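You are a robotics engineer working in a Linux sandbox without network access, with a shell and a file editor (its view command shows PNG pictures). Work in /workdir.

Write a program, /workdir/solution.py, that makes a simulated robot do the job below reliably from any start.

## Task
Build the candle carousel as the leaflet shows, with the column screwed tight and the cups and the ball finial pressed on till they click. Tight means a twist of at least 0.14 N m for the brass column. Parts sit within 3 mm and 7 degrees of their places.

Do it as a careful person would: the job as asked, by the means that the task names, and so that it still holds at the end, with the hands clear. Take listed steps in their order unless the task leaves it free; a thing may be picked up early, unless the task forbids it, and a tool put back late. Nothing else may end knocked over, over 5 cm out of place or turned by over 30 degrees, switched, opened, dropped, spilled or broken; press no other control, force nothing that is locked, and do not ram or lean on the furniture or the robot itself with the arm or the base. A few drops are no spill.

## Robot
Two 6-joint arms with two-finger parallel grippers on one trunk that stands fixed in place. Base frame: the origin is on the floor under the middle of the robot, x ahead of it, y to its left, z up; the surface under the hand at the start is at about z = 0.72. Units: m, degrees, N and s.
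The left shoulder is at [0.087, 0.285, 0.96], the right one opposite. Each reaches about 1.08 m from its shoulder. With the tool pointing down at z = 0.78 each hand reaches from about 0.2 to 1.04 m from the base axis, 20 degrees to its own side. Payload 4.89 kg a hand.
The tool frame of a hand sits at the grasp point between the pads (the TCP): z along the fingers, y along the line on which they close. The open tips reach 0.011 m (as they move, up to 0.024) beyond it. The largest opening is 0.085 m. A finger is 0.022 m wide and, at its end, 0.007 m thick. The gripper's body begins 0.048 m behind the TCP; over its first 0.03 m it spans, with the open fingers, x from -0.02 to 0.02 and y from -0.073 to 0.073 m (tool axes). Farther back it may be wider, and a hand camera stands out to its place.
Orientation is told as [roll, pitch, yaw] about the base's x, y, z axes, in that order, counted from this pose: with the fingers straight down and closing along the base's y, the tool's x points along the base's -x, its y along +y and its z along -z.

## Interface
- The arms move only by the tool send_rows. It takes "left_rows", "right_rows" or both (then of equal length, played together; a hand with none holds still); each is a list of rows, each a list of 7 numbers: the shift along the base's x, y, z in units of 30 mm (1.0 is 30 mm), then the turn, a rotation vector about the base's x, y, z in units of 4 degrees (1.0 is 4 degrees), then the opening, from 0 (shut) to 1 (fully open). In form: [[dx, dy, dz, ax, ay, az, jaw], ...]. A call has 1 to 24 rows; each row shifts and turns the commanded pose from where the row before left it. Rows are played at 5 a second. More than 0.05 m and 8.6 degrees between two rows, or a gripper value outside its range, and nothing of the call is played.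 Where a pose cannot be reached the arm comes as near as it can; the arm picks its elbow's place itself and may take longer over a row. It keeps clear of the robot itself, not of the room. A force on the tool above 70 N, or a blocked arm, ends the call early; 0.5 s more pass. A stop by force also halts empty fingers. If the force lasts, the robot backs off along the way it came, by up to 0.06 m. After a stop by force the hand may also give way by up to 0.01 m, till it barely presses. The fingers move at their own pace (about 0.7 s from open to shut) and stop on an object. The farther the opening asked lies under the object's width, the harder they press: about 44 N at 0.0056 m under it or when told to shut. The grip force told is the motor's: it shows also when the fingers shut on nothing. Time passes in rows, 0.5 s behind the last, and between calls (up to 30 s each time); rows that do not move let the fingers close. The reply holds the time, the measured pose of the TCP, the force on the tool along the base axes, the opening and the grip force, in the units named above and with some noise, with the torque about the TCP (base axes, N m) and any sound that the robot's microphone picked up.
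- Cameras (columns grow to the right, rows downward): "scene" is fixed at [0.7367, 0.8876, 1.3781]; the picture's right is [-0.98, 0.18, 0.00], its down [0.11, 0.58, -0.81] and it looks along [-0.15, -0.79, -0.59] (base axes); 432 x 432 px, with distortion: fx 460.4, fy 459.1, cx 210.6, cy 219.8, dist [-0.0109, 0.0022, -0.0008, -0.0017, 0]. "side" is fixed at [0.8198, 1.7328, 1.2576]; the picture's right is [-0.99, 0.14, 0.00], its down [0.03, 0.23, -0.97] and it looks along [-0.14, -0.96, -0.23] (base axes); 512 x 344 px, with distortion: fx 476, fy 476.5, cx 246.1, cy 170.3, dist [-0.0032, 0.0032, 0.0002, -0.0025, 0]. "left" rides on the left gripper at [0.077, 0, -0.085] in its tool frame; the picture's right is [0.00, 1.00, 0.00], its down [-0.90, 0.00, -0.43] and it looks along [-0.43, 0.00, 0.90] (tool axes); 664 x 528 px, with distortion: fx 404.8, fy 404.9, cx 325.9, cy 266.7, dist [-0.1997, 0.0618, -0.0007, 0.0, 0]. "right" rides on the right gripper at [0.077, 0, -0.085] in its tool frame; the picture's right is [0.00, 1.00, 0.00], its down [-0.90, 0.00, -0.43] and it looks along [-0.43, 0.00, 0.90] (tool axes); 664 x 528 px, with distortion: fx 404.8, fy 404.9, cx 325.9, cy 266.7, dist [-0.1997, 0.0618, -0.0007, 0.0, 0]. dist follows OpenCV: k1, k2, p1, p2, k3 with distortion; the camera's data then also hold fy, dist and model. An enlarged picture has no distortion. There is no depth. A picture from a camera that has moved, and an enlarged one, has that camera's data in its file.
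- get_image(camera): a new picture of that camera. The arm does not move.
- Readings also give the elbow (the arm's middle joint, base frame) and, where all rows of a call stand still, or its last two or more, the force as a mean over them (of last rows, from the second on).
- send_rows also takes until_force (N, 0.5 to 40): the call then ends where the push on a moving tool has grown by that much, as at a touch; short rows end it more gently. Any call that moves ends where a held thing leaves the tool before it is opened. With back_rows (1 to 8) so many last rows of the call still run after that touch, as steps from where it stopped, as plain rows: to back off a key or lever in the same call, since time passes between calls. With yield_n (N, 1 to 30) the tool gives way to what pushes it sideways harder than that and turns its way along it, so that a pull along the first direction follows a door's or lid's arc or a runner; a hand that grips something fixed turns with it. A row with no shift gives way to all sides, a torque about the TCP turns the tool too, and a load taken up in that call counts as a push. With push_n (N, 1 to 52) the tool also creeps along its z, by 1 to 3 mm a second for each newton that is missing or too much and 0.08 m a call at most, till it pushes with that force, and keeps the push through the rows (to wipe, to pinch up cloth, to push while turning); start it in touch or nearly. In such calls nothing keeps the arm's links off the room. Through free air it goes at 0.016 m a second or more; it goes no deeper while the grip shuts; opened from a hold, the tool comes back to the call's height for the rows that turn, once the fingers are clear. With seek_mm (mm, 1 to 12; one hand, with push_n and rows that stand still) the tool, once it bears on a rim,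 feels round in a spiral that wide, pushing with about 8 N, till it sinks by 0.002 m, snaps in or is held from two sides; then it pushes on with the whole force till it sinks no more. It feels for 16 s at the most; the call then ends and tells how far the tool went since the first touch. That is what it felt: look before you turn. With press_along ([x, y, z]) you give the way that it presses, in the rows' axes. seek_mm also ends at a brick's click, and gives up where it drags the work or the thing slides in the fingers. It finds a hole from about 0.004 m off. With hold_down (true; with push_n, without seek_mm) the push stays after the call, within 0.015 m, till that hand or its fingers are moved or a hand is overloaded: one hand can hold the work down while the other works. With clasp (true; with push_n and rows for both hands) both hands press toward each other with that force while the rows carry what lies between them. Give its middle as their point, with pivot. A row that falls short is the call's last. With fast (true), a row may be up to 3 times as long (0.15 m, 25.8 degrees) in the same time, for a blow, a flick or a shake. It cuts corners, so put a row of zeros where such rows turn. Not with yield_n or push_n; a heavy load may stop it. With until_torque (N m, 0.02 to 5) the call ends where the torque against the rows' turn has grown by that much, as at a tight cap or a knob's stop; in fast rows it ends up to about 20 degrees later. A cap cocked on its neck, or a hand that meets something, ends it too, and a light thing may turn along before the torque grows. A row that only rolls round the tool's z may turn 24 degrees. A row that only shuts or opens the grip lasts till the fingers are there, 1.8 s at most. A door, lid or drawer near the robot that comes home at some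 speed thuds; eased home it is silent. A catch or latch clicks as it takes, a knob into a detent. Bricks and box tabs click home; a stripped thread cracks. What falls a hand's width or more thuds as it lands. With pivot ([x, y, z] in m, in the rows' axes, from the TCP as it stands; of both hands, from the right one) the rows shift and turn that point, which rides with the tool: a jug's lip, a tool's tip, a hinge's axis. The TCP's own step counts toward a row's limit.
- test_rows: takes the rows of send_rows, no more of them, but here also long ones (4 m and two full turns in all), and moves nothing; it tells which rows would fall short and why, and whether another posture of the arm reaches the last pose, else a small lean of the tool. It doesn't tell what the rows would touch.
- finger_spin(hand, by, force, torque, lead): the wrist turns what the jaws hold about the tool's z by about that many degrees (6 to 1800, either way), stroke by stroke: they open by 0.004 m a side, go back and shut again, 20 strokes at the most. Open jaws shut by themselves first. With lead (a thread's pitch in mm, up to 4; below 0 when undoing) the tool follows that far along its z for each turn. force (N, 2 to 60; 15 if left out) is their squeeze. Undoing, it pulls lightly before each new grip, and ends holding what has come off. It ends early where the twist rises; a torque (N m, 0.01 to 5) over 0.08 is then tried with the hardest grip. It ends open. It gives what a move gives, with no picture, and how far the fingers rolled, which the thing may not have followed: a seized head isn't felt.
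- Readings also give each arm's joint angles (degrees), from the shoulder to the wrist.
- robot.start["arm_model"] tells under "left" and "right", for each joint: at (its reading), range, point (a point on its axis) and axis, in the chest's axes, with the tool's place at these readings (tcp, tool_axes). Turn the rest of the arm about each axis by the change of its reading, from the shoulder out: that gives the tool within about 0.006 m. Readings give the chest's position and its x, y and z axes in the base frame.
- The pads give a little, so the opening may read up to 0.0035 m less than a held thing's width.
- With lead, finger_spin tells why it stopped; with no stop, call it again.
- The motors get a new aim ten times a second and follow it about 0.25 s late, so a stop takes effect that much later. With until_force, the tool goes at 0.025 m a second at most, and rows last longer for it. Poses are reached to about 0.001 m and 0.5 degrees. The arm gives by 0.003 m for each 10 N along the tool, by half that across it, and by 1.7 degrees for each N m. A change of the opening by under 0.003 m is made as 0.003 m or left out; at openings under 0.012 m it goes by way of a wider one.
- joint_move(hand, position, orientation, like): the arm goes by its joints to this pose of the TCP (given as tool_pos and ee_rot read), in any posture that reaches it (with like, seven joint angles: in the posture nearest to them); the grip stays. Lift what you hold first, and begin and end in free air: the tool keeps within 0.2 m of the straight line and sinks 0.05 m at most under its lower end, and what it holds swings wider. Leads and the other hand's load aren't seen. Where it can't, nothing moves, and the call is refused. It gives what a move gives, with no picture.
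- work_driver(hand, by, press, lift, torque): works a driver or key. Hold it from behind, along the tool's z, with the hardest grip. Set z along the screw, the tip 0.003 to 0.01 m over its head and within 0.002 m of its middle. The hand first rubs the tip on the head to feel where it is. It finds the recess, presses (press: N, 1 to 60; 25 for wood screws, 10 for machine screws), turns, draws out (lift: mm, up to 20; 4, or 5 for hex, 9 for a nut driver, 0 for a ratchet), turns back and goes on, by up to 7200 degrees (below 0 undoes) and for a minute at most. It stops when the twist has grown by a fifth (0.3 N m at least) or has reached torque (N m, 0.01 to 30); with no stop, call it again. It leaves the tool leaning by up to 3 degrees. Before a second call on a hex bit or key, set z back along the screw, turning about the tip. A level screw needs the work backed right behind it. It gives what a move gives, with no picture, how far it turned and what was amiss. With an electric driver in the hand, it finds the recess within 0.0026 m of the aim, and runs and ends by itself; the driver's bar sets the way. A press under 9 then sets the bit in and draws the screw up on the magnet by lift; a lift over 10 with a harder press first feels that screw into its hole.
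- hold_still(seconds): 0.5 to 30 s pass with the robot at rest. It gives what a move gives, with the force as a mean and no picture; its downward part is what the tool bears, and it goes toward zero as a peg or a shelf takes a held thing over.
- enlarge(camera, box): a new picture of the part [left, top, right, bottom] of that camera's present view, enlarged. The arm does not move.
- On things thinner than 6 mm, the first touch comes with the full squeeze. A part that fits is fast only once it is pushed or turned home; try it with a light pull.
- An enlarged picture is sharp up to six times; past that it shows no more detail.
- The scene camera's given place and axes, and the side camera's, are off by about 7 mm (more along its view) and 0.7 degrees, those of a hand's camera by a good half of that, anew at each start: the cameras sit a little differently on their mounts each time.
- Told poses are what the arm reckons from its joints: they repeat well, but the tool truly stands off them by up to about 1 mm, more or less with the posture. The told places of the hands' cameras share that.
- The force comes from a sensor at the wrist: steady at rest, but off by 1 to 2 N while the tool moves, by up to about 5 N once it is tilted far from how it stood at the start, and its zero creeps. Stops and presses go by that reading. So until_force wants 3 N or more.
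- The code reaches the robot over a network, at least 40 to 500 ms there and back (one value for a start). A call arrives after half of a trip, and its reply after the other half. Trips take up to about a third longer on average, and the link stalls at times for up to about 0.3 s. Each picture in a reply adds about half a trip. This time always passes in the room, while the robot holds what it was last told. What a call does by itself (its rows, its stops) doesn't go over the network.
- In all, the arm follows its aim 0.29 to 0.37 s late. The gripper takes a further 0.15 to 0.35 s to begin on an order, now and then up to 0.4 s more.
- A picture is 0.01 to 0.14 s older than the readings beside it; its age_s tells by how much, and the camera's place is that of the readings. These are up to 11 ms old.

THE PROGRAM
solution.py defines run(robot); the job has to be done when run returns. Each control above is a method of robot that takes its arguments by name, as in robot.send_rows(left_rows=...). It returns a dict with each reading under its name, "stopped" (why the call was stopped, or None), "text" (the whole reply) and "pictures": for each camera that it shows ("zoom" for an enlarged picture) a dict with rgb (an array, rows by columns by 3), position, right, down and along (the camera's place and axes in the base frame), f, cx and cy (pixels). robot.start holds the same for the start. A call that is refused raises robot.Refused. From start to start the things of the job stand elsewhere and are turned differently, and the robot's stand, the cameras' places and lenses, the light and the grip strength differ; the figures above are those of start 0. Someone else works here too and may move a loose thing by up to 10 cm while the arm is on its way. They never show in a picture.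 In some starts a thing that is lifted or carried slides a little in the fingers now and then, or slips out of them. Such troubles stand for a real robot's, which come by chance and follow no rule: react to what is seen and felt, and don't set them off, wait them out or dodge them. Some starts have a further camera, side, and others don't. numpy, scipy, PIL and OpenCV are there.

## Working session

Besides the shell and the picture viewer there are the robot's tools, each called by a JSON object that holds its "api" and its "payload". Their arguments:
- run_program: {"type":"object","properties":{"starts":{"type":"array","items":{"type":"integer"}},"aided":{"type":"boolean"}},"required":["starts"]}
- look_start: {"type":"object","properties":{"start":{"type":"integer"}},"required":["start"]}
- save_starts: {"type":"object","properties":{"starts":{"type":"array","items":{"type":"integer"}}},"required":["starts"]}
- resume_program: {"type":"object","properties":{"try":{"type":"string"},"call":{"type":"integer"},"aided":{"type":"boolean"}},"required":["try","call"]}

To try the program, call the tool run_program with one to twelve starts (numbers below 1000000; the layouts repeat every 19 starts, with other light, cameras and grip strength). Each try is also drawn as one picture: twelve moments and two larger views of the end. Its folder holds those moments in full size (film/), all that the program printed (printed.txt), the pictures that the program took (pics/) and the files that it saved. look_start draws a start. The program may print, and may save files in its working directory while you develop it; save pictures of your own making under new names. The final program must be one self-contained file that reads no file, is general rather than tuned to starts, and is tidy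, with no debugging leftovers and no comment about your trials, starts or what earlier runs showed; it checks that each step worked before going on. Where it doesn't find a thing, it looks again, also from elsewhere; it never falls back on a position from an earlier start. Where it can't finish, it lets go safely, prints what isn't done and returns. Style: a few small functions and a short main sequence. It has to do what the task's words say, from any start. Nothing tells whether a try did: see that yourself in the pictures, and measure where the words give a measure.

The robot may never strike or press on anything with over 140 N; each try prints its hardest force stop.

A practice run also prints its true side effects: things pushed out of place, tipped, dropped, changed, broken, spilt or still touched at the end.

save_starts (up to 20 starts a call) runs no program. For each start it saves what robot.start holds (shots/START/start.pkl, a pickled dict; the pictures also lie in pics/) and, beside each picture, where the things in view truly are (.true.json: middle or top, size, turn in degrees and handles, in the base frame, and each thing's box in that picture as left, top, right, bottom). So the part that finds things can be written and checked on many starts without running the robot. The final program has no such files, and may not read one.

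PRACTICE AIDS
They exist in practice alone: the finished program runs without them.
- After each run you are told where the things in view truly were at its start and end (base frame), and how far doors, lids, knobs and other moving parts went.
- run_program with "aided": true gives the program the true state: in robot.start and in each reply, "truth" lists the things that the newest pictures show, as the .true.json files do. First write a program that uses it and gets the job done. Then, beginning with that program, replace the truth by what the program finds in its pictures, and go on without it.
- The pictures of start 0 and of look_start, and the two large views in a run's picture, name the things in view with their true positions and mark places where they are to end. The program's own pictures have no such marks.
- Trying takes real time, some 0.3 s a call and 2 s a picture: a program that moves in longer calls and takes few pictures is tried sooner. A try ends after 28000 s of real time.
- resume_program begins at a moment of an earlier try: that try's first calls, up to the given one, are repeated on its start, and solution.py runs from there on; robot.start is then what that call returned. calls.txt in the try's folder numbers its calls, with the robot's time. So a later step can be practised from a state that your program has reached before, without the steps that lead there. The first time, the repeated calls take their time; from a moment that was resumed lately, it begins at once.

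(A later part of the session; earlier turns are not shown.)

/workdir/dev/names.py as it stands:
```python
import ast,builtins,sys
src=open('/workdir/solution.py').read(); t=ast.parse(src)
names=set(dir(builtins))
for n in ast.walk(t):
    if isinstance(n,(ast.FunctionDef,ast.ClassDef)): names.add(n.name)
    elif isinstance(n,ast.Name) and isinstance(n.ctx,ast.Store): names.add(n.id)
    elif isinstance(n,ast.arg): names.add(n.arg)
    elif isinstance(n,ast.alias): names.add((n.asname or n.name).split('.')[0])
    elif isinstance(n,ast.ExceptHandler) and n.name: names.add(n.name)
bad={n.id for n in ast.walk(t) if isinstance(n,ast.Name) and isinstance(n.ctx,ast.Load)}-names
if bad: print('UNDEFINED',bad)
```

```bash
cd /workdir && cat src/c_vision.py; cat build.sh; ls dev
```

```text
# ---------------------------------------------------------------- fitting shapes to pictures

# Scores of agreement: for a thing where it is expected, for one that is searched for, and beyond doubt.
SURE, FOUND, CERTAIN = 0.33, 0.39, 0.52


def camera_of(picture):
    axes = np.column_stack([picture["right"], picture["down"], picture["along"]])
    return pose(picture["position"], Rotation.from_matrix(axes).as_matrix())


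def lens_of(picture):
    matrix = [[picture["f"], 0, picture["cx"]], [0, picture.get("fy", picture["f"]), picture["cy"]], [0, 0, 1]]
    return np.array(matrix), np.array(picture.get("dist", np.zeros(5)), float)


class View:
    """An undistorted picture with the camera's pose. Screens are the things that may hide others in it.
    Retakes show the same held part before other backgrounds; only edges that most of them have count."""

    def __init__(self, picture, camera, screens=()):
        self.rgb, self.camera, self.screens = cv2.undistort(picture["rgb"], *lens_of(picture)), camera, list(screens)
        self.f, self.centre = picture["f"], np.array([picture["cx"], picture["cy"]])
        self.size = np.array(self.rgb.shape[1::-1])
        self.lab = cv2.cvtColor(self.rgb.astype(np.float32) / 255, cv2.COLOR_RGB2Lab)
        self.blurs, self.retakes = {}, []

    @property
    def eye(self):
        return self.camera[:3, 3]

    def smooth(self, blur):
        if blur not in self.blurs:
            self.blurs[blur] = cv2.GaussianBlur(self.lab, (0, 0), blur)
        return self.blurs[blur]

    def changes(self, bands, blur):
        """How much the colour changes along bands of pixels; a band is the mean of lines that lie side by side."""
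        profile = np.mean([cv2.remap(self.smooth(blur), lines.astype(np.float32), None, cv2.INTER_LINEAR,
                                     borderMode=cv2.BORDER_REPLICATE) for lines in bands], axis=0)
        return norm(profile[:, 2:] - profile[:, :-2], axis=2)

    def project(self, points):
        local = (np.asarray(points) - self.eye) @ self.camera[:3, :3]
        depth = np.maximum(local[..., 2], 1e-3)
        return local[..., :2] / depth[..., None] * self.f + self.centre, depth

    def rays(self, pixels):
        flat = (np.asarray(pixels) - self.centre) / self.f
        return np.concatenate([flat, np.ones_like(flat[..., :1])], -1) @ self.camera[:3, :3].T

    def on_level(self, pixels, height):
        rays = self.rays(pixels)
        return self.eye + rays * ((height - self.eye[2]) / np.minimum(rays[..., 2:], -1e-3))

    def shows(self, points, owner=None):
        pixels, _ = self.project(points)
        shown = ((pixels > 3) & (pixels < self.size - 4)).all(1)
        for screen in (screen for screen in self.screens if screen is not owner):
            shape, back = screen.kind.shape, inv(screen.place)
            eye, local = moved(back, self.eye), moved(back, points)
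            near = shown & (norm(np.cross(unit(local - eye), shape.middle - eye), axis=1) < shape.radius)
            if near.any():
                shown[near] = ~shape.hides(eye, local[near])
        return shown

    def edges(self, thing, place):
        """The points of a thing's edges that would show: in space, in the picture, and their normals there."""
        shape = thing.kind.shape
        points, along = shape.edges(moved(inv(place), self.eye), min(shape.radius / 40, 1 * MM + shape.radius / 200))
        points, along = moved(place, points), along @ place[:3, :3].T
        shown = self.shows(points, thing)
        points, along = points[shown], along[shown]
        pixels, _ = self.project(points)
        tangents = unit(self.project(points + 0.1 * MM * along)[0] - pixels)
        return points, pixels, tangents[:, ::-1] * (-1, 1)


class Probe:
    """The picture's edges that lie across the edges of a thing at this place, within reach of them."""

    def __init__(self, view, thing, place, reach):
        self.view = view
        self.points, pixels, normals = view.edges(thing, place)
        self.count = len(pixels)
        depth = view.project(self.points)[1]
        self.slope = ((normals @ view.camera[:3, :2].T)
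                      - ((pixels - view.centre) * normals).sum(1)[:, None] / view.f * view.camera[:3, 2])
        scale = view.f / norm(moved(place, thing.kind.shape.middle) - view.eye)
        self.reach = max(reach, 0.7 / scale)
        stride = max(1, min(round(self.reach * scale / 5), 4))
        half = int(np.ceil(2.5 * self.reach * scale / stride)) + 2
        offsets = np.arange(-half, half + 1) * stride
        self.strength = self.found = np.zeros((0, 1))
        if not self.count:
            return
        bands = [(pixels + aside * normals[:, ::-1] * (1, -1))[:, None] + normals[:, None] * offsets[:, None]
                 for aside in (-1.5 * stride, 0, 1.5 * stride)]
        changes = [shot.changes(bands, 0.9 * stride) for shot in (view, *view.retakes)]
        change = np.median(changes, axis=0) if view.retakes else changes[0]
        before, here, after = change[:, :-2], change[:, 1:-1], change[:, 2:]
        peak = (here > before) & (here >= after)
        fine = np.where(peak, (after - before) / np.maximum(4 * here - 2 * before - 2 * after, 1e-6), 0)
        self.found = (offsets[2:-2] + fine * stride) * (depth / view.f)[:, None]
        self.strength = peak * np.maximum(here - 0.8, 0) / (here + 2.5)

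    def match(self, shift):
        """Distance to the best edge, and its weight, once the shape's edges have shifted so far."""
        gap = self.found - shift[:, None]
        weight = self.strength * np.exp(-0.5 * (gap / self.reach) ** 2)
        best = np.arange(self.count), weight.argmax(1)
        return self.found[best], weight[best]

    def by_step(self, about):
        """How the edges shift in the picture with a step (shift, rotation) about a point."""
        return np.hstack([self.slope, np.cross(self.points - about, self.slope)])


def settle(probes, jacobians, stiffness, offset):
    """The step that best lays the probed edges on the picture's, against a spring to the first guess."""
    step = np.zeros(len(offset))
    for _ in range(5):
        left, right = stiffness.copy(), -stiffness @ offset
        for probe, jacobian in zip(probes, jacobians):
            found, weight = probe.match(jacobian @ step)
            weighted = jacobian.T * weight / (3 * probe.reach) ** 2
            left, right = left + weighted @ jacobian, right + weighted @ found
        step = np.linalg.solve(left, right)
    return step


def spring(sigma, axes=np.eye(3)):
    """The stiffness for three shifts (mm) and three turns (degrees) that are expected along these axes."""
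    both = np.kron(np.eye(2), axes)
    return both @ np.diag(1 / np.r_[np.multiply(sigma[:3], MM), np.radians(sigma[3:])] ** 2) @ both.T


def fit(thing, guess, views, stiffness, reaches=(2, 1, 0.5, 0.25, 0.15), anchor=None):
    """The pose near the guess at which the thing's edges lie on those of the pictures."""
    centre = pose(thing.kind.shape.middle)
    place, anchor = guess @ centre, (guess if anchor is None else anchor) @ centre
    for reach in reaches:
        probes = [Probe(view, thing, place @ inv(centre), reach * MM) for view in views]
        jacobians = [probe.by_step(place[:3, 3]) for probe in probes]
        place = stepped(place, settle(probes, jacobians, stiffness, step_between(anchor, place)))
    return place @ inv(centre)


def agreement(thing, place, views):
    """How well the thing's edges are borne out, from 0 to 1; it takes more than a few edges to score.
    Of several views, each may be off a little in its own way."""
    slack = spring((1, 1, 0.02, 0.02, 0.02, 0.02)), (1.2, 0.6) * (len(views) > 1)
    probes = [Probe(view, thing, fit(thing, place, [view], *slack), 0.3 * MM) for view in views]
    return sum(probe.match(np.zeros(probe.count))[1].sum() for probe in probes) / (sum(p.count for p in probes) + 25)


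def locate(thing, views, *sigmas, axes=np.eye(3)):
    """The agreement and the pose of the best of several fits near a thing's pose. Each sigma tells how far off
    that pose may be, as for spring(); a later, wider one has to do clearly better."""
    centre, best = pose(thing.kind.shape.middle), (-1, thing.place)
    for rank, sigma in enumerate(sigmas):
        spans = np.r_[np.multiply(sigma[:3], MM), np.radians(sigma[3:])]
        sweeps = spans * np.repeat([1, thing.kind.shape.radius], 3) / MM
        nudges = (np.kron(np.eye(2), axes) * spans).T[sweeps > 0.9]
        reaches = np.geomspace(np.clip(sweeps.max(), 1, 3), 0.15, 6)
        for nudge in [np.zeros(6), *(share * nudge for share in (0.6, -0.6, 1.3, -1.3) for nudge in nudges)]:
            if best[0] < CERTAIN:
                guess = stepped(best[1] @ centre, nudge) @ inv(centre)
                place = fit(thing, guess, views, spring(sigma, axes), reaches, thing.place)
                best = max(best, (agreement(thing, place, views) - 0.04 * rank, place), key=lambda found: found[0])
    return best


def calibrate(base, views):
    """The error of a hand camera's mount, from its views of the base from several sides.
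    Each view's pose may also be off a little in its own way."""
    told, first, state = [view.camera for view in views], base.place, np.zeros(6 * (len(views) + 2))
    stiffness = block_diag(spring((10, 10, 0.05, 0.02, 0.02, 5)), spring((4, 4, 8, 0.5, 0.5, 0.5)),
                           *[spring((0.4, 0.4, 0.4, 0.05, 0.05, 0.05))] * len(views))
    for reach in (8, 6, 4, 3, 2, 1, 0.6, 0.4, 0.3, 0.2):
        probes = [Probe(view, base, base.place, reach * MM) for view in views]
        by_camera = [-probe.by_step(probe.view.eye) @ np.kron(np.eye(2), probe.view.camera[:3, :3]) for probe in probes]
        jacobians = [np.hstack([probe.by_step(base.place[:3, 3]), by, np.kron(which, by)])
                     for probe, by, which in zip(probes, by_camera, np.eye(len(views)))]
        state += settle(probes, jacobians, stiffness, state)
        step, error, *own_errors = state.reshape(-1, 6)
        base.place = stepped(first, step)
        for view, camera, own in zip(views, told, own_errors):
            view.camera = camera @ stepped(np.eye(4), error + own)
    return stepped(np.eye(4), error)


# ---------------------------------------------------------------- searching pictures for a shape

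def coloured(rgb, colour):
    """The mask of the pixels that may have this colour."""
    red, green, blue = np.log(cv2.GaussianBlur(rgb, (0, 0), 1) + 8.0).transpose(2, 0, 1)
    warm, yellow = red - green, green - blue
    return {"red": (warm > 0.7) & (yellow < 0.4),
            "brass": (yellow > 0.55) & (yellow - warm > 0.4) & (warm > -0.1),
            "wood": (warm > 0) & (warm < 0.6) & (yellow < 0.7),
            "green": (warm < -0.04) & (yellow > -0.03) & ((green < 4.9) | (warm < -0.15)),
            "pale": (warm > -0.04) & (yellow < 0.22),
            "brown": warm > 0}[colour]


def match_plan(kind, views, yaws, allowed):
    """The pose (with a score up to 1) at which a large thing's plan best covers its colour on the table."""
    cell = 4 * MM
    xs, ys = np.arange(-0.1, 1.45, cell), np.arange(-1, 1, cell)
    points = grid(xs, ys, [TABLE + 4 * MM])
    votes, seen = np.zeros(len(points)), np.zeros(len(points))
    for view in views:
        shown = view.shows(points)
        column, row = view.project(points[shown])[0].astype(int).T
        votes[shown] += coloured(view.rgb, kind.colour)[row, column]
        seen += shown
    cover = np.minimum(1.5 * votes / np.maximum(seen, 1), 1).reshape(len(xs), -1).astype(np.float32)
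    offsets = grid(*[np.arange(-65, 66) * cell] * 2, [0])
    usable, best = allowed(points), (-1, np.eye(4))
    for yaw in yaws:
        x, y, _ = moved(turn(Z, -yaw), offsets).T / MM
        plan = np.zeros(len(offsets), np.float32)
        for value, (x0, x1), (y0, y1) in PLANS[kind]:
            plan[(x0 < x) & (x < x1) & (y0 < y) & (y < y1)] = value
        scores = cv2.filter2D(cover, -1, plan.reshape(131, 131) / plan.clip(0).sum()).ravel() * usable
        if scores.max() > best[0]:
            best = scores.max(), pose([*points[scores.argmax(), :2], TABLE]) @ turn(Z, yaw)
    return best


def find_trays(views, yaws):
    """The two trays, and the frame between them whose x leads away from the robot, across the bench."""
    score, parts = match_plan(PARTS_TRAY, views, yaws, lambda points: True)
    other, vanes = match_plan(VANE_TRAY, views, yaws,
                              lambda points: np.abs(norm(points - parts[:3, 3], axis=1) - 0.55) < 0.25)
    if min(score, other) < 0.2:
        raise Trouble("the two green trays are not in sight")
    middle, across = (parts + vanes)[:3, 3] / 2, np.cross((parts - vanes)[:3, 3], Z)
    frame = pose(middle) @ turn(Z, heading(across * np.sign(across @ middle)))
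    return [Thing(PARTS_TRAY, parts), Thing(VANE_TRAY, vanes)], frame


def edge_maps(view, shrink, known):
    """For twelve directions, how near each pixel is to an edge that the known things don't explain."""
    lab = cv2.resize(view.smooth(round(0.6 / shrink, 1)), None, fx=shrink, fy=shrink, interpolation=cv2.INTER_AREA)
    down, right = np.gradient(lab, axis=(0, 1))
    maps = np.stack([norm(right * np.cos(a) + down * np.sin(a), axis=2) for a in np.arange(12) * np.pi / 12])
    top = maps.max(0) + 1e-6
    maps = (maps / top) ** 12 * top ** 2 / (top ** 2 + 1.5 ** 2)
    unexplained = np.ones(top.shape, np.uint8)
    for thing in known:
        corners = view.project(thing.corners)[0] * shrink
        for face in np.clip(corners, -1e4, 1e4)[thing.kind.shape.faces].astype(np.int32):
            cv2.fillConvexPoly(unexplained, face, 0)
    maps *= cv2.erode(unexplained, np.ones((3, 3)))
    maps = [cv2.blur(cv2.dilate(one, np.ones((3, 3))), (3, 3)) for one in maps.astype(np.float32)]
    return np.pad(maps, ((0, 0), (1, 1), (1, 1)), constant_values=0.15)


def guesses(kind, rest, view, ground, known):
    """Poses (with a score) in which a thing resting so would explain edges of the picture.

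    ground(points) gives the height on which it would rest there, or nan where it can't be."""
    shape = kind.shape
    slack = np.clip(shape.radius / 35, 1.3 * MM, 4 * MM)
    spot = moved(rest, kind.spot)
    distance = (view.eye[2] - TABLE - spot[2]) / max(-view.rays(view.size / 2)[2], 0.3)
    shrink = min(1.0, 1.3 * distance / (view.f * slack))
    maps = edge_maps(view, shrink, known)
    mask = cv2.dilate(coloured(view.rgb, kind.colour).astype(np.uint8), np.ones((5, 5)))
    cells = grid(np.arange(1, maps.shape[2] - 3, 2), np.arange(1, maps.shape[1] - 3, 2))
    pixels = (cells + 0.5) / shrink - 0.5
    heights = ground(view.on_level(pixels, TABLE + spot[2]))
    keep = np.isfinite(heights) & (mask[pixels[:, 1].astype(int), pixels[:, 0].astype(int)] > 0)
    cells, spots = cells[keep], view.on_level(pixels[keep], heights[keep, None] + spot[2])
    tile = np.clip(4 * slack * distance / np.ptp(moved(rest, shape.points)[:, 2]), 10 * MM, 100 * MM)
    tiles = np.floor(spots[:, :2] / tile) @ (1, 1000)
    span = (kind.repeat or 1) if abs(rest[2, 2]) > 0.99 else 360
    for members in (np.flatnonzero(tiles == number) for number in np.unique(tiles)):
        centre, scored = spots[members].mean(0), []
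        for yaw in np.arange(0, span, np.clip(np.degrees(4 * slack / shape.radius), 6, 15)):
            place = pose(centre - spot) @ turn(Z, yaw) @ rest
            points, along = shape.edges(moved(inv(place), view.eye), shape.radius / 8)
            at = view.project(moved(place, points))[0]
            tangent = view.project(moved(place, points + 0.1 * MM * along))[0] - at
            bins = np.round(np.arctan2(tangent[:, 0], -tangent[:, 1]) * 12 / np.pi).astype(int) % 12
            at = cells[members, None] + 1 + np.round((at - view.project(centre)[0]) * shrink).astype(int)
            scores = maps[bins, at[..., 1].clip(0, maps.shape[1] - 1), at[..., 0].clip(0, maps.shape[2] - 1)].mean(1)
            scored.append((scores.max(), pose(spots[members[scores.argmax()]] - centre) @ place))
        yield from sorted(scored, key=lambda guess: -guess[0])[:2]


def views_of(point, views):
    return [view for view in views if np.all(np.abs(view.project(point)[0] / view.size - 0.5) < 0.5)]


def search(kind, rests, views, ground, known, tries):
    """Things of a kind that may lie in about one of these ways, with their merit, the best first."""
    found = sorted((guess for view, rest in itertools.product(views, rests)
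                    for guess in guesses(kind, rest, view, ground, known)), key=lambda guess: -guess[0])
    loose, reach = ((6, 6, 4, 10, 10, 10), 3) if kind in KIT else ((15, 15, 15, 0.01, 0.01, 8), 8)
    tried, fitted = [], []
    for score, place in found:
        if len(tried) == tries or score < 0.5 * found[0][0]:
            break
        if any(np.abs(moved(place, kind.shape.points[::5]) - moved(other, kind.shape.points[::5])).max() < 6 * MM
               for other in tried):
            continue
        tried.append(place)
        thing, seen = Thing(kind, place), views_of(moved(place, kind.spot), views)
        askew = fit(thing, place, seen, spring(loose), np.geomspace(reach, 0.5, reach + 1))
        flat = fit(thing, askew, seen, spring((15, 15, 0.1, 0.2, 0.2, 15)), (1.5, 1, 0.5), place)
        scores = agreement(thing, flat, seen), agreement(thing, askew, seen) - 0.07
        thing.place, thing.doubt = (flat, 0.3) if scores[0] > scores[1] else (askew, 2)
        fitted.append((max(scores), thing))
    return sorted(fitted, key=lambda result: -result[0])
#!/bin/bash
# build.sh            -> final program
# build.sh dev [stop-kind] [state file]  -> with development hooks
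cd /workdir; cat src/*.py > solution.py
if [ "$1" = dev ]; then
  python - "$2" "$3" >> solution.py <<'P'
import sys, os
print("\n_CHAOS = %s" % os.environ.get("CHAOS", 0))
print("\n_STOP = %r\n_RESUME = %r" % (sys.argv[1], open(sys.argv[2],'rb').read() if sys.argv[2] else None))
P
  cat dev/debug.py >> solution.py
fi
python -c "import ast;ast.parse(open('solution.py').read())" && wc -l solution.py
python dev/names.py
cal0.py
col0.py
common.py
cor0.pkl
corall.pkl
corall.py
debug.py
ed.py
exp1.py
exp2.py
fix0.py
fix1.py
griperr.py
ins.py
k0.py
lib0.py
look0.py
m.py
meas0.py
mont.py
names.py
ortho0.py
ov.py
ov2.py
probe.py
radial.py
rect.py
rect2.py
rect3.py
seq.py
shapefit.py
show.sh
slides.py
t.py
tc.py
tp.py
ts0.py
ts1.py
```

```bash
cd /workdir && tail -16 src/e_bench.py; head -56 src/d_arm.py; cat dev/debug.py
```

```text
    def survey(self):
        """Finds everything anew."""
        views = self.sweep()
        self.find_base(views)
        self.inspect()
        self.take_stock(views)


def distinct(found):
    """The best of each group of finds that lie at one spot, the best first."""
    kept = []
    for score, thing in sorted(found, key=lambda find: -find[0]):
        if all(norm(thing.spot - other.spot) > 15 * MM for _, other in kept):
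            kept.append((score, thing))
    return kept


# ---------------------------------------------------------------- the arms

DOWN = pose(axes=np.diag([-1.0, 1, -1]))
SHOULDER, UPPER_ARM, FOREARM, WRIST_ASIDE, WRIST, TOOL = (0.06, 0.42, 0), 0.425, 0.3921, 0.134, 0.1, 0.242
LOWEST, HIGHEST = np.array([[-165, -90, 10, -60, 15, -170], [165, 105, 152, 265, 165, 170]])
RAISE = np.array([0, -1, 0, -1, 0, 0])
PARKED = np.array([5, -14, 52, 38, 90, 0])
AROUND = unit(np.vstack([np.eye(3), -np.eye(3), grid(*[(-1, 1)] * 3)]))
BEAM = Shape([block((-60, 193), (-560, 560), (725, 808))]).surface(20 * MM)


def fingertip(opening):
    """How far the fingers reach beyond the TCP at this opening (both in mm)."""
    return np.sqrt(57 ** 2 - (opening / 2 - 6) ** 2) - 32.7


@cache
def gripper_boxes(opening):
    """The gripper as boxes in the tool frame: the ranges of x, y, z and a rounding about z, in mm."""
    half, tip = opening / 2, fingertip(opening)
    boxes = [(-22, 22, -half - 36, half + 36, -100, -47, 0), (-22, 22, -66, 66, -100, -55, 0),
             (0, 0, 0, 0, -305, -97, 41), (-58, -30, -22, 22, -123, -79, 0), (62, 103, -19, 19, -118, -78, 0),
             (30, 70, -12, 12, -125, -92, 0)]
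    for x, inner, outer, far, near in ((11, 0, 7, 37.5, 0), (11, 5, 13, 45, 6), (19, 4, 32, 75, 41)):
        boxes += [(-x, x, half + inner, half + outer, tip - far, tip - near, 0),
                  (-x, x, -half - outer, -half - inner, tip - far, tip - near, 0)]
    return np.array(boxes)


@cache
def gripper_kind(opening):
    """The fingers and their base, a little oversize, as they hide things from the hand's camera."""
    boxes = np.delete(gripper_boxes(opening), [1, 2, 3, 4, 5], 0)[:, :6] + (-0.8, 0.8) * 3
    return Kind("gripper", Shape([block(*box.reshape(3, 2)) for box in boxes]))


def box_around(shape):
    return np.append(np.column_stack([shape.points.min(0), shape.points.max(0)]).ravel() / MM, 0)[None]


def gaps(boxes, points):
    """The distance of each point from the nearest of the boxes, all in mm."""
    outside = np.maximum(np.maximum(boxes[:, 0:6:2] - points[:, None], points[:, None] - boxes[:, 1:6:2]), 0)
    return np.hypot(np.maximum(np.hypot(outside[..., 0], outside[..., 1]) - boxes[:, 6], 0), outside[..., 2]).min(1)


def room_around(frame, boxes, points):
    """The distance (mm, 30 at most) from boxes in a frame to the table and to the nearest point."""
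    low, high, up = boxes[:, 0:6:2], boxes[:, 1:6:2], frame[2, :3]
    lowest = np.minimum(low * up, high * up).sum(1) - boxes[:, 6] * norm(up[:2])
    local = (points - frame[:3, 3]) @ frame[:3, :3] / MM
    local = local[((local > low.min(0) - 30) & (local < high.max(0) + 30)).all(1)]
    return min(gaps(boxes, local).min(initial=30), (frame[2, 3] - TABLE) / MM + lowest.min())



# ---- development hooks (not part of the final program)
import pickle as _pk, time as _time, os as _os, traceback as _tb
np.set_printoptions(precision=2, suppress=True, linewidth=200)
_S = dict(n=0, views=0, bench=None)
_KINDS = {k.name: k for k in (*KIT, BASE, VANE_TRAY, PARTS_TRAY, LEAFLET)}
_out = open('log.txt', 'w', buffering=1)
_print = print
def _log(*a): _print(*a, file=_out)
def print(*a): _print(f"t={_S['bench'].link.readings['time']} #{_S['n']}", *a); _log('!!!!', *a)
_call = Link.call
def _logged(self, control, **a):
    r = _call(self, control, **a); _S['n'] += 1
    opts = {k: v for k, v in a.items() if not k.endswith('_rows') and k != 'press_along'}
    extra = {k: v for k, v in r.items() if not k.startswith(('left', 'right', 'chest', 'time', 'text', 'stopped', 'pictures'))}
    if control == 'send_rows' and (opts or r.get('stopped') or extra):
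        side = a.get('hand') or next((k[:-5] for k in a if k.endswith('_rows')), 'left')
        why = (r.get('stopped') or '').replace('the force on the tool changed by as much as was asked', 'touch').split(';')[0].replace('stopped in ', '')
        _log(f"    #{_S['n']} t={r.get('time')} {opts} p={r.get(side + '_tool_pos')} F={r.get(side + '_force')} Tz={r.get(side + '_ft_torque')[2]} w={r.get(side + '_width')} {extra or ''} {why[:200]}")
    if 'thud' in str(extra) or 'crack' in str(extra): print('heard', extra)
    return r
Link.call = _logged
_follow = Hand.follow
def _followed(self, path):
    try: _follow(self, path)
    except Trouble:
        _log('  follow: joints', self.joints, 'goal', self.arm.solve(path[-1]), 'miss', step_between(self.pose, path[-1]) * ([1e3] * 3 + [57] * 3), 'F', self.reading('force'), [l for l in self.link.readings['text'].split('\n') if not l.startswith(('left', 'right', 'chest', 'time'))])
        if _STOP == 'follow':
            st = step_between(self.pose, path[-1])
            print(self.link.call('test_rows', **{self.side + '_rows': [[*st[:3] / .03, *np.degrees(st[3:]) / 4, .5]]}))
            for c in ('scene', 'side'): cv2.imwrite(c + '.png', self.link.call('get_image', camera=c)['pictures'][c]['rgb'][..., ::-1])
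            raise SystemExit
        raise
Hand.follow = _followed
_snap = Hand.snap
def _saved(self, points, margin, screens):
    v = _snap(self, points, margin, screens); _S['views'] += 1; v.number = _S['views']
    _pk.dump(dict(rgb=cv2.imencode('.png', v.rgb)[1], f=v.f, cx=v.centre[0], cy=v.centre[1], camera=v.camera, tool=self.pose, width=self.width, side=self.side,
                  screens=[(t.kind.name, t.place) for t in v.screens[1:]], call=_S['n']), open(f'view{v.number:03d}.pkl', 'wb'))
    return v
Hand.snap = _saved
def _overlay(v, thing, place, name):
    im = np.ascontiguousarray(v.rgb[..., ::-1])
    for p in v.edges(thing, place)[1][::2]:
        cv2.circle(im, tuple((p * 16).astype(int)), 14, (255, 255, 0), -1, cv2.LINE_AA, 4)
    cv2.imwrite(name + '.jpg', im)
_locate = locate
def locate(thing, views, *sigmas, axes=np.eye(3)):
    t = _time.process_time(); a, p = _locate(thing, views, *sigmas, axes=axes)
    c = pose(thing.kind.shape.middle); d = step_between(thing.place @ c, p @ c)
    _log(f"   v{views[0].number} {thing.kind.name} a={a:.2f} d={d[:3] @ axes / MM} r={np.degrees(d[3:] @ axes)} at={p[:3, 3] * 1e3} {_time.process_time() - t:.1f}s")
    _overlay(views[0], thing, p, f'o{views[0].number:03d}_{thing.kind.name}')
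    return a, p
_pick = pick_up
def pick_up(bench, way):
    _log(f"  pick {way.thing.kind.name} cost {way.cost:.0f} {way.hand.side} at {way.thing.spot * 1e3} part tilt {angle(way.thing.place[:3, 2], Z):.0f} doubt {way.thing.doubt} tool tilt {angle((way.thing.place @ way.approach)[:3, 2], -Z):.0f} hold tilt {angle(way.hold[:3, 2], -Z):.0f} lean {angle(way.hold[:3, 1], way.approach[:3, 1]):.0f} cpu={_time.process_time():.0f}")
    _pick(bench, way)
_lower = lower
def lower(hand, tool, depth, enough):
    n = _S['n']; h = _lower(hand, tool, depth, enough); _log('  inserted, left' if h < enough else '  rim, left', (hand.pose - tool)[:3, 3] / MM, 'calls', _S['n'] - n)
    if not -5.5 < h < enough: print('rim', hand.held.kind.name, '%.1f' % (h - depth))
    return h
def _state(b):
    return dict(n=_S['n'], views=_S['views'], frame=b.frame, active=b.hands.index(b.active), hands=[(h.mount, h.mount_error, h.opening, h.lens, h.picture_size) for h in b.hands],
                things=[(t.kind.name, t.seat, b.things.index(t.host) if t.host else None, t.doubt, t.fast) for t in b.things])
def _restore(b, s):
    b.frame, b.active = s['frame'], b.hands[s['active']]; _S['n'], _S['views'] = s['n'], s['views']
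    for h, d in zip(b.hands, s['hands']): h.mount, h.mount_error, h.opening, h.lens, h.picture_size = d
    b.things = [Thing(_KINDS[d[0]], d[1]) for d in s['things']]
    for t, d in zip(b.things, s['things']): t.host, t.doubt, t.fast = None if d[2] is None else b.things[d[2]], d[3], d[4]
    b.base = b.all(BASE)[0]; next(b.sweeps)
def _stock(b):
    _log('stock: missing', {k.name: b.missing(k) for k in KIT if b.missing(k)}, 'base', b.base.place[:3, 3] * 1e3, 'fitted', len(b.fitted(*KIT)), 'cpu %.0f' % _time.process_time())
    for t in b.loose(*KIT): _log('      ', t.kind.name, t.spot * 1e3, 'tilt %.0f' % angle(t.place[:3, 2], Z), t.doubt)
    if any(b.missing(k) for k in KIT): print('missing', {k.name: b.missing(k) for k in KIT if b.missing(k)})
_bear = Bench.get_bearings
def _bearings(self):
    _S['bench'] = self
    if _RESUME: return _restore(self, _pk.loads(_RESUME))
    _bear(self); _stock(self)
    _log([np.r_[step_between(np.eye(4), h.mount_error)[:3] / MM, np.degrees(step_between(np.eye(4), h.mount_error)[3:])] for h in self.hands])
Bench.get_bearings = _bearings
_search = search
def search(kind, rests, views, ground, known, tries):
    t = _time.process_time(); f = _search(kind, rests, views, ground, known, tries)
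    if views and kind in KIT: _log(f"   search {kind.name} x{len(rests)} v{views[0].number}+{len(views)}:", *['%.2f%s' % (s, np.r_[th.spot * 1e3, angle(th.place[:3, 2], Z), th.doubt].round().astype(int)) for s, th in distinct(f)[:4]], '%.0fs' % (_time.process_time() - t))
    return f
_examine = Bench.examine
def _examined(self, kind, point, radius, views):
    _log('  examine', kind.name, (point * 1e3).round(), radius); _examine(self, kind, point, radius, views)
Bench.examine = _examined
_rng = np.random.default_rng()
_command = Hand.command
def _chaos(self, rows, **options):
    if _CHAOS and self.held and not options and len(rows) > 2 and _S.get('drop', 0) > 0:
        k = _S['drop']; _S['drop'] -= len(rows)
        if k <= len(rows):
            rows = [[*r, (i >= k - 1) * min(self.width + 8, 85) / 85] for i, r in enumerate(rows[:k + 3])]
            self.link.call('send_rows', **{self.side + '_rows': rows + [[0] * 6 + [rows[-1][6]]]}); self.held.place = self.pose @ self.grip
            self.link.call('send_rows', **{self.side + '_rows': [[0] * 7]}); _S['drop'] = 0
            return 'CHAOS dropped the %s at %s' % (self.held.kind.name, (self.held.spot * 1e3).round())
    return _command(self, rows, **options)
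Hand.command = _chaos
_close = close_on
def close_on(bench, way):
    _close(bench, way); _S['drop'] = int(_rng.integers(2, 26)) if _rng.random() < _CHAOS else 0
_survey = Bench.survey
def _surveyed(self): _survey(self); _stock(self)
Bench.survey = _surveyed
_next = next_step
def next_step(bench):
    step = _next(bench); name = 'end' if not step else step.args[1].name if step.func is place_part else 'fast ' + step.args[1].kind.name
    if not bench.active.held: _pk.dump(_state(bench), open(f"state{_S['n']:04d}.pkl", 'wb'))
    _log(f"== {name} call {_S['n']} t={bench.link.readings['time']} cpu={_time.process_time():.0f}")
    if name == _STOP: raise SystemExit
    return step
_run = run
def run(robot):
    if _RESUME:
        pic = dict(rgb=np.zeros((528, 664, 3), 'u1'), f=1., cx=0., cy=0., position=np.zeros(3), right=X, down=Y, along=Z)
        robot.start['pictures'] = {h: pic for h in HANDS}
    try: _run(robot)
    except SystemExit: pass
    except Exception: print(_tb.format_exc()[-300:]); _log(_tb.format_exc())
```

```bash
cd /workdir && grep -n "" runs/030_start73/log.txt | awk -F'#' '{split($2,a," "); if (a[1]>=600 && a[1]<=790) print}' | cut -c1-220 | head -120
```

```text
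382:    #604 t=1072.7 {'until_force': 4} p=[0.7947, 0.2251, 0.7608] F=[0.4, -2.3, 3.7] Tz=0.17 w=0.0215  row 10 (left hand): touch
386:    #610 t=1085.2 {'until_force': 6} p=[0.8093, 0.23, 0.7699] F=[-0.2, -0.6, 1.0] Tz=0.03 w=0.0315  
389:    #621 t=1100.0 {'until_force': 6} p=[0.8195, -0.0123, 0.9571] F=[0.5, -0.9, 1.1] Tz=0.01 w=0.0208  
390:    #622 t=1101.4 {'until_force': 6} p=[0.8188, -0.0132, 0.9534] F=[-0.2, -1.0, 1.1] Tz=0.03 w=0.0208  
391:    #623 t=1104.3 {'until_force': 6} p=[0.8192, -0.0124, 0.939] F=[-0.1, -1.2, 2.5] Tz=0.02 w=0.0208  row 12 (left hand): touch
396:    #631 t=1120.3 {'until_force': 6} p=[0.8214, -0.0146, 0.9556] F=[-0.3, 0.1, 1.7] Tz=0.0 w=0.0  row 4 (right hand): touch
397:    #632 t=1122.0 {'push_n': 15} p=[0.8218, -0.0144, 0.955] F=[-0.4, 0.3, 14.3] Tz=0.0 w=0.0  
398:    #633 t=1123.8 {'push_n': 24} p=[0.822, -0.0144, 0.954] F=[-1.8, -0.7, 23.2] Tz=0.01 w=0.0 {'heard': 'snap'} 
427:    #649 t=1191.2 {'until_force': 6} p=[0.7704, 0.0422, 0.8143] F=[-0.1, -2.0, 1.8] Tz=0.25 w=0.02  
430:    #660 t=1203.6 {'until_force': 6} p=[0.7718, 0.0413, 0.8352] F=[0.4, -1.8, 2.0] Tz=0.2 w=0.012  
431:    #661 t=1204.7 {'until_force': 6} p=[0.7722, 0.0417, 0.8317] F=[0.2, -1.9, 1.7] Tz=0.24 w=0.012  
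432:    #662 t=1207.9 {'until_force': 6} p=[0.7723, 0.0416, 0.8145] F=[0.7, -1.9, 2.6] Tz=0.17 w=0.012  row 13 (left hand): touch
473:    #688 t=1327.0 {'until_force': 6} p=[0.7532, -0.0519, 0.8165] F=[2.1, 1.0, 0.4] Tz=-0.13 w=0.0205  
476:    #699 t=1343.6 {'until_force': 6} p=[0.7687, 0.039, 0.8382] F=[4.2, 1.7, 0.3] Tz=-0.5 w=0.0115  
477:    #700 t=1345.0 {'until_force': 6} p=[0.7685, 0.0396, 0.8356] F=[4.4, 2.8, 3.7] Tz=-0.48 w=0.0115  
478:    #701 t=1346.5 {'until_force': 6} p=[0.7689, 0.0406, 0.8354] F=[4.6, 1.5, 2.3] Tz=-0.41 w=0.0115  row 4 (right hand): touch
479:    #702 t=1348.2 {'push_n': 10} p=[0.7686, 0.0403, 0.8353] F=[5.4, 4.2, 9.1] Tz=-0.41 w=0.0115  
486:    #724 t=1380.8 {'until_force': 4} p=[0.7791, 0.2281, 0.783] F=[0.6, 0.1, 0.5] Tz=0.0 w=0.0115  
```

```bash
cd /workdir && sed -n 372,475p runs/030_start73/log.txt | cut -c1-200
```

```text
    #584 t=1016.8 {'until_force': 6} p=[0.8109, 0.0126, 0.9442] F=[-1.1, -0.1, 0.8] Tz=-0.02 w=0.0015  
    #585 t=1018.2 {'until_force': 6} p=[0.8099, 0.0128, 0.9391] F=[-0.1, -0.2, 0.6] Tz=0.01 w=0.0015  
    #586 t=1021.1 {'until_force': 6} p=[0.8112, 0.0129, 0.9246] F=[-0.4, -0.7, 1.5] Tz=-0.01 w=0.0015  row 12 (right hand): touch
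  inserted, left [0.66 0.05 0.65] calls 3
   v134 vane a=0.69 d=[ 0.56  0.23 -0.08] r=[-2.26 -0.65 -0.4 ] at=[817.95  -5.78 894.86] 0.0s
== finial call 589 t=1024.5 cpu=94
  pick finial cost 125 left at [669.84 237.64 726.16] part tilt 81 doubt 2 tool tilt 41 hold tilt 40 lean 0 cpu=113
   v135 finial a=0.64 d=[2.15 0.69 3.08] r=[-2.49 -1.39  0.94] at=[676.23 214.89 726.35] 0.0s
    #594 t=1057.2 {'until_force': 6} p=[0.6696, 0.2448, 0.75] F=[0.0, -0.9, 0.2] Tz=0.1 w=0.03  
   v138 finial a=0.64 d=[ 0.21 -0.31 -1.22] r=[ 0.06  0.01 -0.11] at=[812.39 229.27 764.51] 0.1s
    #604 t=1072.7 {'until_force': 4} p=[0.7947, 0.2251, 0.7608] F=[0.4, -2.3, 3.7] Tz=0.17 w=0.0215  row 10 (left hand): touch
== finial call 606 t=1075.6 cpu=113
  pick finial cost 23 left at [812.21 229.99 752.  ] part tilt 0 doubt 1 tool tilt 10 hold tilt 10 lean 0 cpu=117
   v139 finial a=0.72 d=[-0.36  0.09 -0.55] r=[-0.13  0.19  0.07] at=[811.79 230.04 727.45] 0.0s
    #610 t=1085.2 {'until_force': 6} p=[0.8093, 0.23, 0.7699] F=[-0.2, -0.6, 1.0] Tz=0.03 w=0.0315  
   v142 finial a=0.69 d=[ 0.21 -0.42 -0.45] r=[ 0.16 -0.05 -0.08] at=[820.28 -14.87 931.81] 0.1s
   v143 hub a=0.55 d=[0.3  0.05 0.  ] r=[-0.   -0.   -1.02] at=[821.4  -14.57 875.01] 0.1s
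    #621 t=1100.0 {'until_force': 6} p=[0.8195, -0.0123, 0.9571] F=[0.5, -0.9, 1.1] Tz=0.01 w=0.0208  
    #622 t=1101.4 {'until_force': 6} p=[0.8188, -0.0132, 0.9534] F=[-0.2, -1.0, 1.1] Tz=0.03 w=0.0208  
    #623 t=1104.3 {'until_force': 6} p=[0.8192, -0.0124, 0.939] F=[-0.1, -1.2, 2.5] Tz=0.02 w=0.0208  row 12 (left hand): touch
  inserted, left [-0.06  0.01  1.6 ] calls 3
   v144 finial a=0.69 d=[-0.4  -0.24 -0.03] r=[-0.12 -0.11  0.01] at=[821.03 -14.85 896.57] 0.0s
== fast finial call 626 t=1107.2 cpu=117
   v145 finial a=0.65 d=[0.38 0.03 0.  ] r=[-0.  0. -0.] at=[821.78 -14.54 896.61] 0.0s
    #631 t=1120.3 {'until_force': 6} p=[0.8214, -0.0146, 0.9556] F=[-0.3, 0.1, 1.7] Tz=0.0 w=0.0  row 4 (right hand): touch
    #632 t=1122.0 {'push_n': 15} p=[0.8218, -0.0144, 0.955] F=[-0.4, 0.3, 14.3] Tz=0.0 w=0.0  
    #633 t=1123.8 {'push_n': 24} p=[0.822, -0.0144, 0.954] F=[-1.8, -0.7, 23.2] Tz=0.01 w=0.0 {'heard': 'snap'} 
== end call 638 t=1129.0 cpu=118
   v146 hub a=0.48 d=[0.2  0.01 0.  ] r=[ 0.   -0.   -0.17] at=[821.98 -14.53 875.01] 1.2s
   v147 hub a=0.46 d=[-0.05  0.14  0.  ] r=[ 0.    0.   -0.43] at=[821.94 -14.39 875.01] 1.1s
   v146 candle a=0.49 d=[-3.75  0.43 -2.52] r=[-0.62 -0.33 -0.05] at=[774.37 -49.88 752.49] 0.6s
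   v147 candle a=0.07 d=[-1.37  0.08  0.03] r=[ 0.09  0.51 -0.  ] at=[776.18 -49.75 755.03] 0.5s
   v146 candle a=0.00 d=[0. 0. 0.] r=[0. 0. 0.] at=[786.48  29.64 755.01] 0.4s
   v147 candle a=0.56 d=[-4.16  0.39 -0.2 ] r=[-1.33 -0.17 -0.08] at=[782.43  29.12 754.81] 0.2s
   v146 candle a=0.52 d=[-3.09 -0.8  -3.36] r=[ 0.05 -0.08  0.04] at=[862.99  20.3  751.64] 0.2s
   v147 candle a=0.27 d=[-3.06  0.87 -1.6 ] r=[-0.31 -1.17  0.  ] at=[863.76  21.72 753.41] 0.6s
   v146 candle a=0.01 d=[-0.12 -0.05  0.  ] r=[-0.01  0.03  0.  ] at=[857.29 -58.53 755.01] 0.6s
   v147 candle a=0.21 d=[-1.67  1.22  0.43] r=[ 3.01  4.81 -0.03] at=[852.5  -55.21 755.62] 0.5s
   v146 hub a=0.48 d=[-0.01 -0.07  0.1 ] r=[ 0.1  -0.05  0.57] at=[821.94 -14.44 875.11] 1.5s
   v147 hub a=0.47 d=[-0.01 -0.04  0.1 ] r=[ 0.13 -0.04  0.03] at=[821.93 -14.41 875.1 ] 1.5s
   v146 vane a=0.55 d=[0.46 0.21 0.  ] r=[0.3  0.22 0.49] at=[825.17 -23.2  893.31] 0.0s
   v147 vane a=0.64 d=[-0.16 -0.94 -0.13] r=[ 1.47  0.38 -0.43] at=[825.26 -24.05 894.14] 0.0s
   v146 vane a=0.58 d=[-0.4   0.12 -0.24] r=[-0.1  -1.2  -0.33] at=[812.25 -12.84 893.76] 0.0s
   v147 vane a=0.63 d=[-0.39 -0.66 -0.14] r=[-0.5  -1.66  0.65] at=[812.42 -12.83 894.29] 0.0s
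   v146 vane a=0.60 d=[ 0.07  1.02 -0.11] r=[0.47 2.01 0.81] at=[831.1  -15.72 894.6 ] 0.0s
   v147 vane a=0.57 d=[-0.1  -0.73 -0.2 ] r=[0.59 2.47 0.04] at=[831.03 -16.83 894.91] 0.0s
   v146 vane a=0.56 d=[-0.68  1.07 -0.13] r=[-0.96  1.18  1.2 ] at=[828.09  -6.8  894.11] 0.0s
   v147 vane a=0.50 d=[ 0.04  0.31 -1.09] r=[-1.15  2.02 -0.16] at=[827.92  -6.85 893.74] 0.8s
   v146 vane a=0.60 d=[ 0.21  0.16 -0.09] r=[ 1.39 -1.74  0.57] at=[815.73 -21.06 894.74] 0.0s
   v147 vane a=0.68 d=[-0.35 -0.97 -0.07] r=[ 0.89 -1.78  0.19] at=[815.41 -22.41 894.45] 0.0s
   v146 vane a=0.61 d=[-1.1   0.55 -0.01] r=[-1.42 -0.77  0.88] at=[818.39  -4.74 894.32] 0.0s
   v147 vane a=0.66 d=[-0.49 -0.91 -0.15] r=[-1.74 -0.65  0.67] at=[818.83  -6.27 894.4 ] 0.0s
== candle call 644 t=1147.2 cpu=128
  pick candle cost 162 left at [782.32  30.03 793.8 ] part tilt 1 doubt 2 tool tilt 61 hold tilt 60 lean 0 cpu=1075
   v148 candle a=0.65 d=[-0.32 -1.31  0.73] r=[ 0.26 -0.82  0.13] at=[782.67  27.99 755.55] 0.0s
    #649 t=1191.2 {'until_force': 6} p=[0.7704, 0.0422, 0.8143] F=[-0.1, -2.0, 1.8] Tz=0.25 w=0.02  
   v151 candle a=0.70 d=[-0.76 -0.32  1.06] r=[-0.02  0.07  0.08] at=[787.37  28.56 794.88] 0.0s
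   v152 cup a=0.53 d=[-3.26 -2.91  0.  ] r=[ 0.  0. -0.] at=[783.21  26.74 740.01] 0.1s
    #660 t=1203.6 {'until_force': 6} p=[0.7718, 0.0413, 0.8352] F=[0.4, -1.8, 2.0] Tz=0.2 w=0.012  
    #661 t=1204.7 {'until_force': 6} p=[0.7722, 0.0417, 0.8317] F=[0.2, -1.9, 1.7] Tz=0.24 w=0.012  
    #662 t=1207.9 {'until_force': 6} p=[0.7723, 0.0416, 0.8145] F=[0.7, -1.9, 2.6] Tz=0.17 w=0.012  row 13 (left hand): touch
  inserted, left [0.34 0.26 0.69] calls 3
   v153 candle a=0.63 d=[-0.14  0.13  0.06] r=[-0.13  0.11 -0.01] at=[782.99  26.78 755.07] 0.0s
== candle call 665 t=1210.8 cpu=1076
  pick candle cost 161 left at [774.15 -49.46 791.48] part tilt 1 doubt 2 tool tilt 60 hold tilt 60 lean 0 cpu=1511
!!!! Trouble: the left arm has no free way.
   v159 hub a=0.41 d=[-0.38  1.66  0.  ] r=[0.   0.   5.34] at=[823.14 -17.13 875.  ] 1.2s
   v160 hub a=0.47 d=[0.13 0.5  0.  ] r=[ 0.   -0.    0.66] at=[823.28 -16.64 875.  ] 1.1s
   v159 candle a=0.00 d=[0. 0. 0.] r=[0. 0. 0.] at=[793.26  31.27 755.  ] 0.5s
   v160 candle a=0.16 d=[ 1.85 -0.18 -0.01] r=[0.04 0.05 0.02] at=[795.08  31.12 754.99] 0.6s
   v159 candle a=0.00 d=[0. 0. 0.] r=[0. 0. 0.] at=[853.33 -64.6  755.  ] 0.5s
   v160 candle a=0.25 d=[-1.13  1.2   1.35] r=[-0.83  0.18  0.02] at=[852.09 -63.97 756.35] 0.6s
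   v159 candle a=0.00 d=[0. 0. 0.] r=[0. 0. 0.] at=[793.26  31.27 755.  ] 0.5s
   v160 candle a=0.04 d=[0.42 0.05 0.01] r=[-0.02  0.14  0.  ] at=[793.59  31.3  755.01] 0.6s
   v159 candle a=0.12 d=[-1.11 -0.77 -0.12] r=[-2.43  3.37  0.02] at=[867.83  10.94 754.98] 0.6s
   v160 candle a=0.04 d=[ 0.48 -0.06  0.71] r=[-1.46 -3.51  0.  ] at=[874.1   12.31 755.8 ] 0.7s
   v159 candle a=0.42 d=[-0.31 -0.46  1.77] r=[ 1.82 -0.17  0.01] at=[775.16 -45.92 756.8 ] 0.6s
   v160 candle a=0.21 d=[-0.36  0.01 -0.  ] r=[-0.   -0.03  0.  ] at=[775.02 -46.69 755.  ] 0.6s
   v159 hub a=0.46 d=[-0.12 -0.39  0.09] r=[ 0.05  0.2  -0.36] at=[823.13 -17.02 875.09] 1.6s
   v160 hub a=0.47 d=[0.   0.01 0.07] r=[ 0.23 -0.11  0.07] at=[823.3  -16.59 875.07] 1.5s
   v159 vane a=0.57 d=[-0.61 -0.09  0.05] r=[ 2.74 -1.33 -0.14] at=[825.88 -25.52 894.86] 0.2s
   v160 vane a=0.61 d=[-1.1  -1.13 -0.22] r=[ 1.5  -0.41 -1.01] at=[826.04 -26.38 893.86] 0.0s
   v159 vane a=0.56 d=[-0.69 -0.85 -0.11] r=[ 0.51 -1.21 -0.13] at=[813.35 -15.73 893.78] 0.0s
   v160 vane a=0.63 d=[-0.42 -1.33 -0.2 ] r=[ 1.27 -2.08  0.92] at=[813.81 -15.32 894.3 ] 0.1s
   v159 vane a=0.60 d=[-0.13  0.65 -0.09] r=[0.26 1.99 0.95] at=[832.18 -18.58 894.58] 0.0s
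   v160 vane a=0.56 d=[-0.11 -0.59 -0.21] r=[0.56 2.33 0.29] at=[832.29 -19.27 894.78] 0.0s
   v159 vane a=0.55 d=[ 0.02  0.03 -0.05] r=[0.28 2.25 0.52] at=[829.74  -9.77 894.  ] 0.0s
   v160 vane a=0.50 d=[ 0.95 -0.08 -1.34] r=[ 0.12  3.17 -0.9 ] at=[829.75  -9.1  893.34] 0.9s
   v159 vane a=0.58 d=[-0.8   0.51 -0.09] r=[ 1.08 -1.86 -0.26] at=[816.49 -23.34 894.61] 0.0s
   v160 vane a=0.66 d=[-1.06 -0.33 -0.07] r=[-0.03 -2.55 -0.51] at=[816.43 -24.36 894.31] 0.0s
   v159 vane a=0.61 d=[-0.45  0.49 -0.  ] r=[-1.75  0.02  0.18] at=[819.92  -7.23 894.37] 0.0s
   v160 vane a=0.66 d=[ 0.31 -0.71 -0.13] r=[-1.97 -0.14  0.07] at=[820.6   -8.47 894.45] 0.0s
   v156 candle a=0.19 d=[ 1.12 -0.14  0.  ] r=[ 0.    0.01 -0.01] at=[775.48 -50.02 752.49] 0.2s
   v157 candle a=0.42 d=[0.75 1.15 0.  ] r=[-0.02  0.01 -0.01] at=[775.11 -48.74 752.49] 0.2s
   v155 candle a=0.54 d=[ 1.86 -1.81  0.  ] r=[ 0.02  0.02 -0.  ] at=[864.83  18.5  751.65] 0.0s
stock: missing {} base [823.3  -16.67 720.  ] fitted 15 cpu 1532
       candle [774.15 -49.46 791.48] tilt 1 2
       candle [862.93  20.26 790.64] tilt 0 2
== candle call 684 t=1288.4 cpu=1532
  pick candle cost 165 right at [774.15 -49.46 791.48] part tilt 1 doubt 2 tool tilt 50 hold tilt 50 lean 0 cpu=1940
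   v161 candle a=0.58 d=[-0.06  0.53  2.42] r=[ 0.77  0.17 -0.02] at=[774.2  -48.83 754.91] 0.0s
    #688 t=1327.0 {'until_force': 6} p=[0.7532, -0.0519, 0.8165] F=[2.1, 1.0, 0.4] Tz=-0.13 w=0.0205  
   v164 candle a=0.63 d=[ 1.07  0.27 -1.46] r=[-0.32  0.38  0.96] at=[792.2   33.23 793.25] 0.0s
   v165 cup a=0.52 d=[-10.89  -5.31   0.  ] r=[ 0. -0.  0.] at=[782.37  25.95 740.01] 0.4s
```

```bash
cd /workdir && grep -E "^==|v[0-9]+ (base|cup|hub|column) |pick " runs/030_start73/log.txt | sed -n 1,135p | awk '/^==/{printf "\n%s %s: ", $2,$3; next} /pick/{printf "[%s] ", $5; next} {match($0,/at=\[[^]]*\]/); printf "%s %s %s; ", $2,$3,substr($0,RSTART+3,RLENGTH-3)}' | cut -c1-330
```

```text
column call: [left] column a=0.65 [750.28 332.52 727.93]; base a=0.46 [816.48 -11.89 720.  ]; base a=0.54 [816.89 -10.17 720.  ]; column a=0.05 [817.19 -11.16 745.02]; column a=0.02 [816.95  -9.73 745.02]; cup a=0.59 [830.81 283.53 727.97]; cup a=0.59 [831.27 227.66 727.96]; cup a=0.57 [830.36 339.37 727.96]; cup a=0.54 [680.52 
column call: [left] column a=0.62 [782.71 237.98 727.98]; column a=0.64 [818.4   -9.71 776.88]; base a=0.49 [816.05 -11.51 720.  ]; column a=0.59 [815.94 -11.69 744.96]; 
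fast column: column a=0.58 [815.89 -11.66 745.  ]; 
cup call: [left] cup a=0.66 [831.33 282.87 727.87]; cup a=0.65 [781.73  32.58 774.05]; base a=0.44 [819.09 -14.12 719.99]; cup a=0.60 [783.35  29.78 740.69]; 
fast cup: cup a=0.57 [783.18  29.52 741.29]; cup a=0.60 [780.45  30.56 741.29]; 
cup call: [left] cup a=0.62 [679.24 -12.48 719.74]; cup a=0.68 [772.26 -48.07 773.32]; base a=0.43 [818.59 -13.93 719.99]; cup a=0.65 [773.11 -48.2  740.69]; 
fast cup: cup a=0.60 [773.22 -48.22 741.29]; cup a=0.61 [771.95 -47.91 741.28]; 
cup call: [left] cup a=0.62 [831.1  226.21 727.92]; cup a=0.63 [862.45  20.75 774.46]; base a=0.41 [819.93 -15.57 719.98]; cup a=0.62 [864.09  19.42 740.76]; 
fast cup: cup a=0.57 [864.24  19.02 741.28]; cup a=0.60 [862.55  19.99 741.28]; 
cup call: [left] cup a=0.72 [830.83 339.34 727.81]; cup a=0.67 [853.81 -59.14 773.22]; base a=0.37 [821.13 -15.13 719.97]; cup a=0.70 [855.52 -59.39 740.35]; 
fast cup: cup a=0.71 [854.78 -59.59 741.27]; cup a=0.68 [853.05 -60.04 741.27]; 
candle call: [left] cup a=0.60 [772.2  -46.64 739.97]; 
candle call: [left] cup a=0.60 [780.34  32.11 739.97]; 
candle call: [left] cup a=0.66 [861.2   21.42 739.96]; 
candle call: [left] cup a=0.65 [851.35 -60.5  739.97]; 
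hub call: [left] hub a=0.61 [777.04 408.34 719.91]; hub a=0.63 [815.64 -17.52 931.93]; column a=0.54 [821.45 -14.89 739.97]; hub a=0.67 [821.04 -15.01 875.4 ]; 
vane call: [left] hub a=0.59 [821.44 -15.28 874.97]; 
vane call: [right] hub a=0.54 [820.74 -15.13 874.98]; hub a=0.52 [820.82 -15.37 874.98]; 
vane call: [right] hub a=0.53 [820.86 -14.73 874.99]; hub a=0.53 [820.97 -14.61 874.99]; 
vane call: [right] hub a=0.55 [821.47 -14.48 875.  ]; 
vane call: [right] hub a=0.58 [821.04 -14.89 875.  ]; 
vane call: [right] hub a=0.50 [821.1  -14.62 875.  ]; 
finial call: [left] 
finial call: [left] hub a=0.55 [821.4  -14.57 875.01]; 
fast finial: 
end call: hub a=0.48 [821.98 -14.53 875.01]; hub a=0.46 [821.94 -14.39 875.01]; hub a=0.48 [821.94 -14.44 875.11]; hub a=0.47 [821.93 -14.41 875.1 ]; 
candle call: [left] cup a=0.53 [783.21  26.74 740.01]; 
candle call: [left] hub a=0.41 [823.14 -17.13 875.  ]; hub a=0.47 [823.28 -16.64 875.  ]; hub a=0.46 [823.13 -17.02 875.09]; hub a=0.47 [823.3  -16.59 875.07]; 
candle call: [right] cup a=0.52 [782.37  25.95 740.01]; cup a=0.29 [784.27  24.32 740.01]; hub a=0.43 [823.39 -19.26 875.  ]; hub a=0.44 [823.5 -18.3 875. ]; hub a=0.52 [823.31 -18.95 875.1 ]; hub a=0.45 [823.51 -18.26 875.11]; 
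candle call: [left] hub a=0.43 [823.05 -19.33 875.  ]; hub a=0.41 [823.63 -18.39 875.  ]; hub a=0.45 [823.02 -19.07 875.1 ]; hub a=0.42 [823.63 -18.39 875.14]; 
candle call: [left] 
candle call: [left] 
candle call: cup a=0.12 [795.85  25.12 740.  ]; hub a=0.45 [825.35 -17.7  875.  ]; 
```

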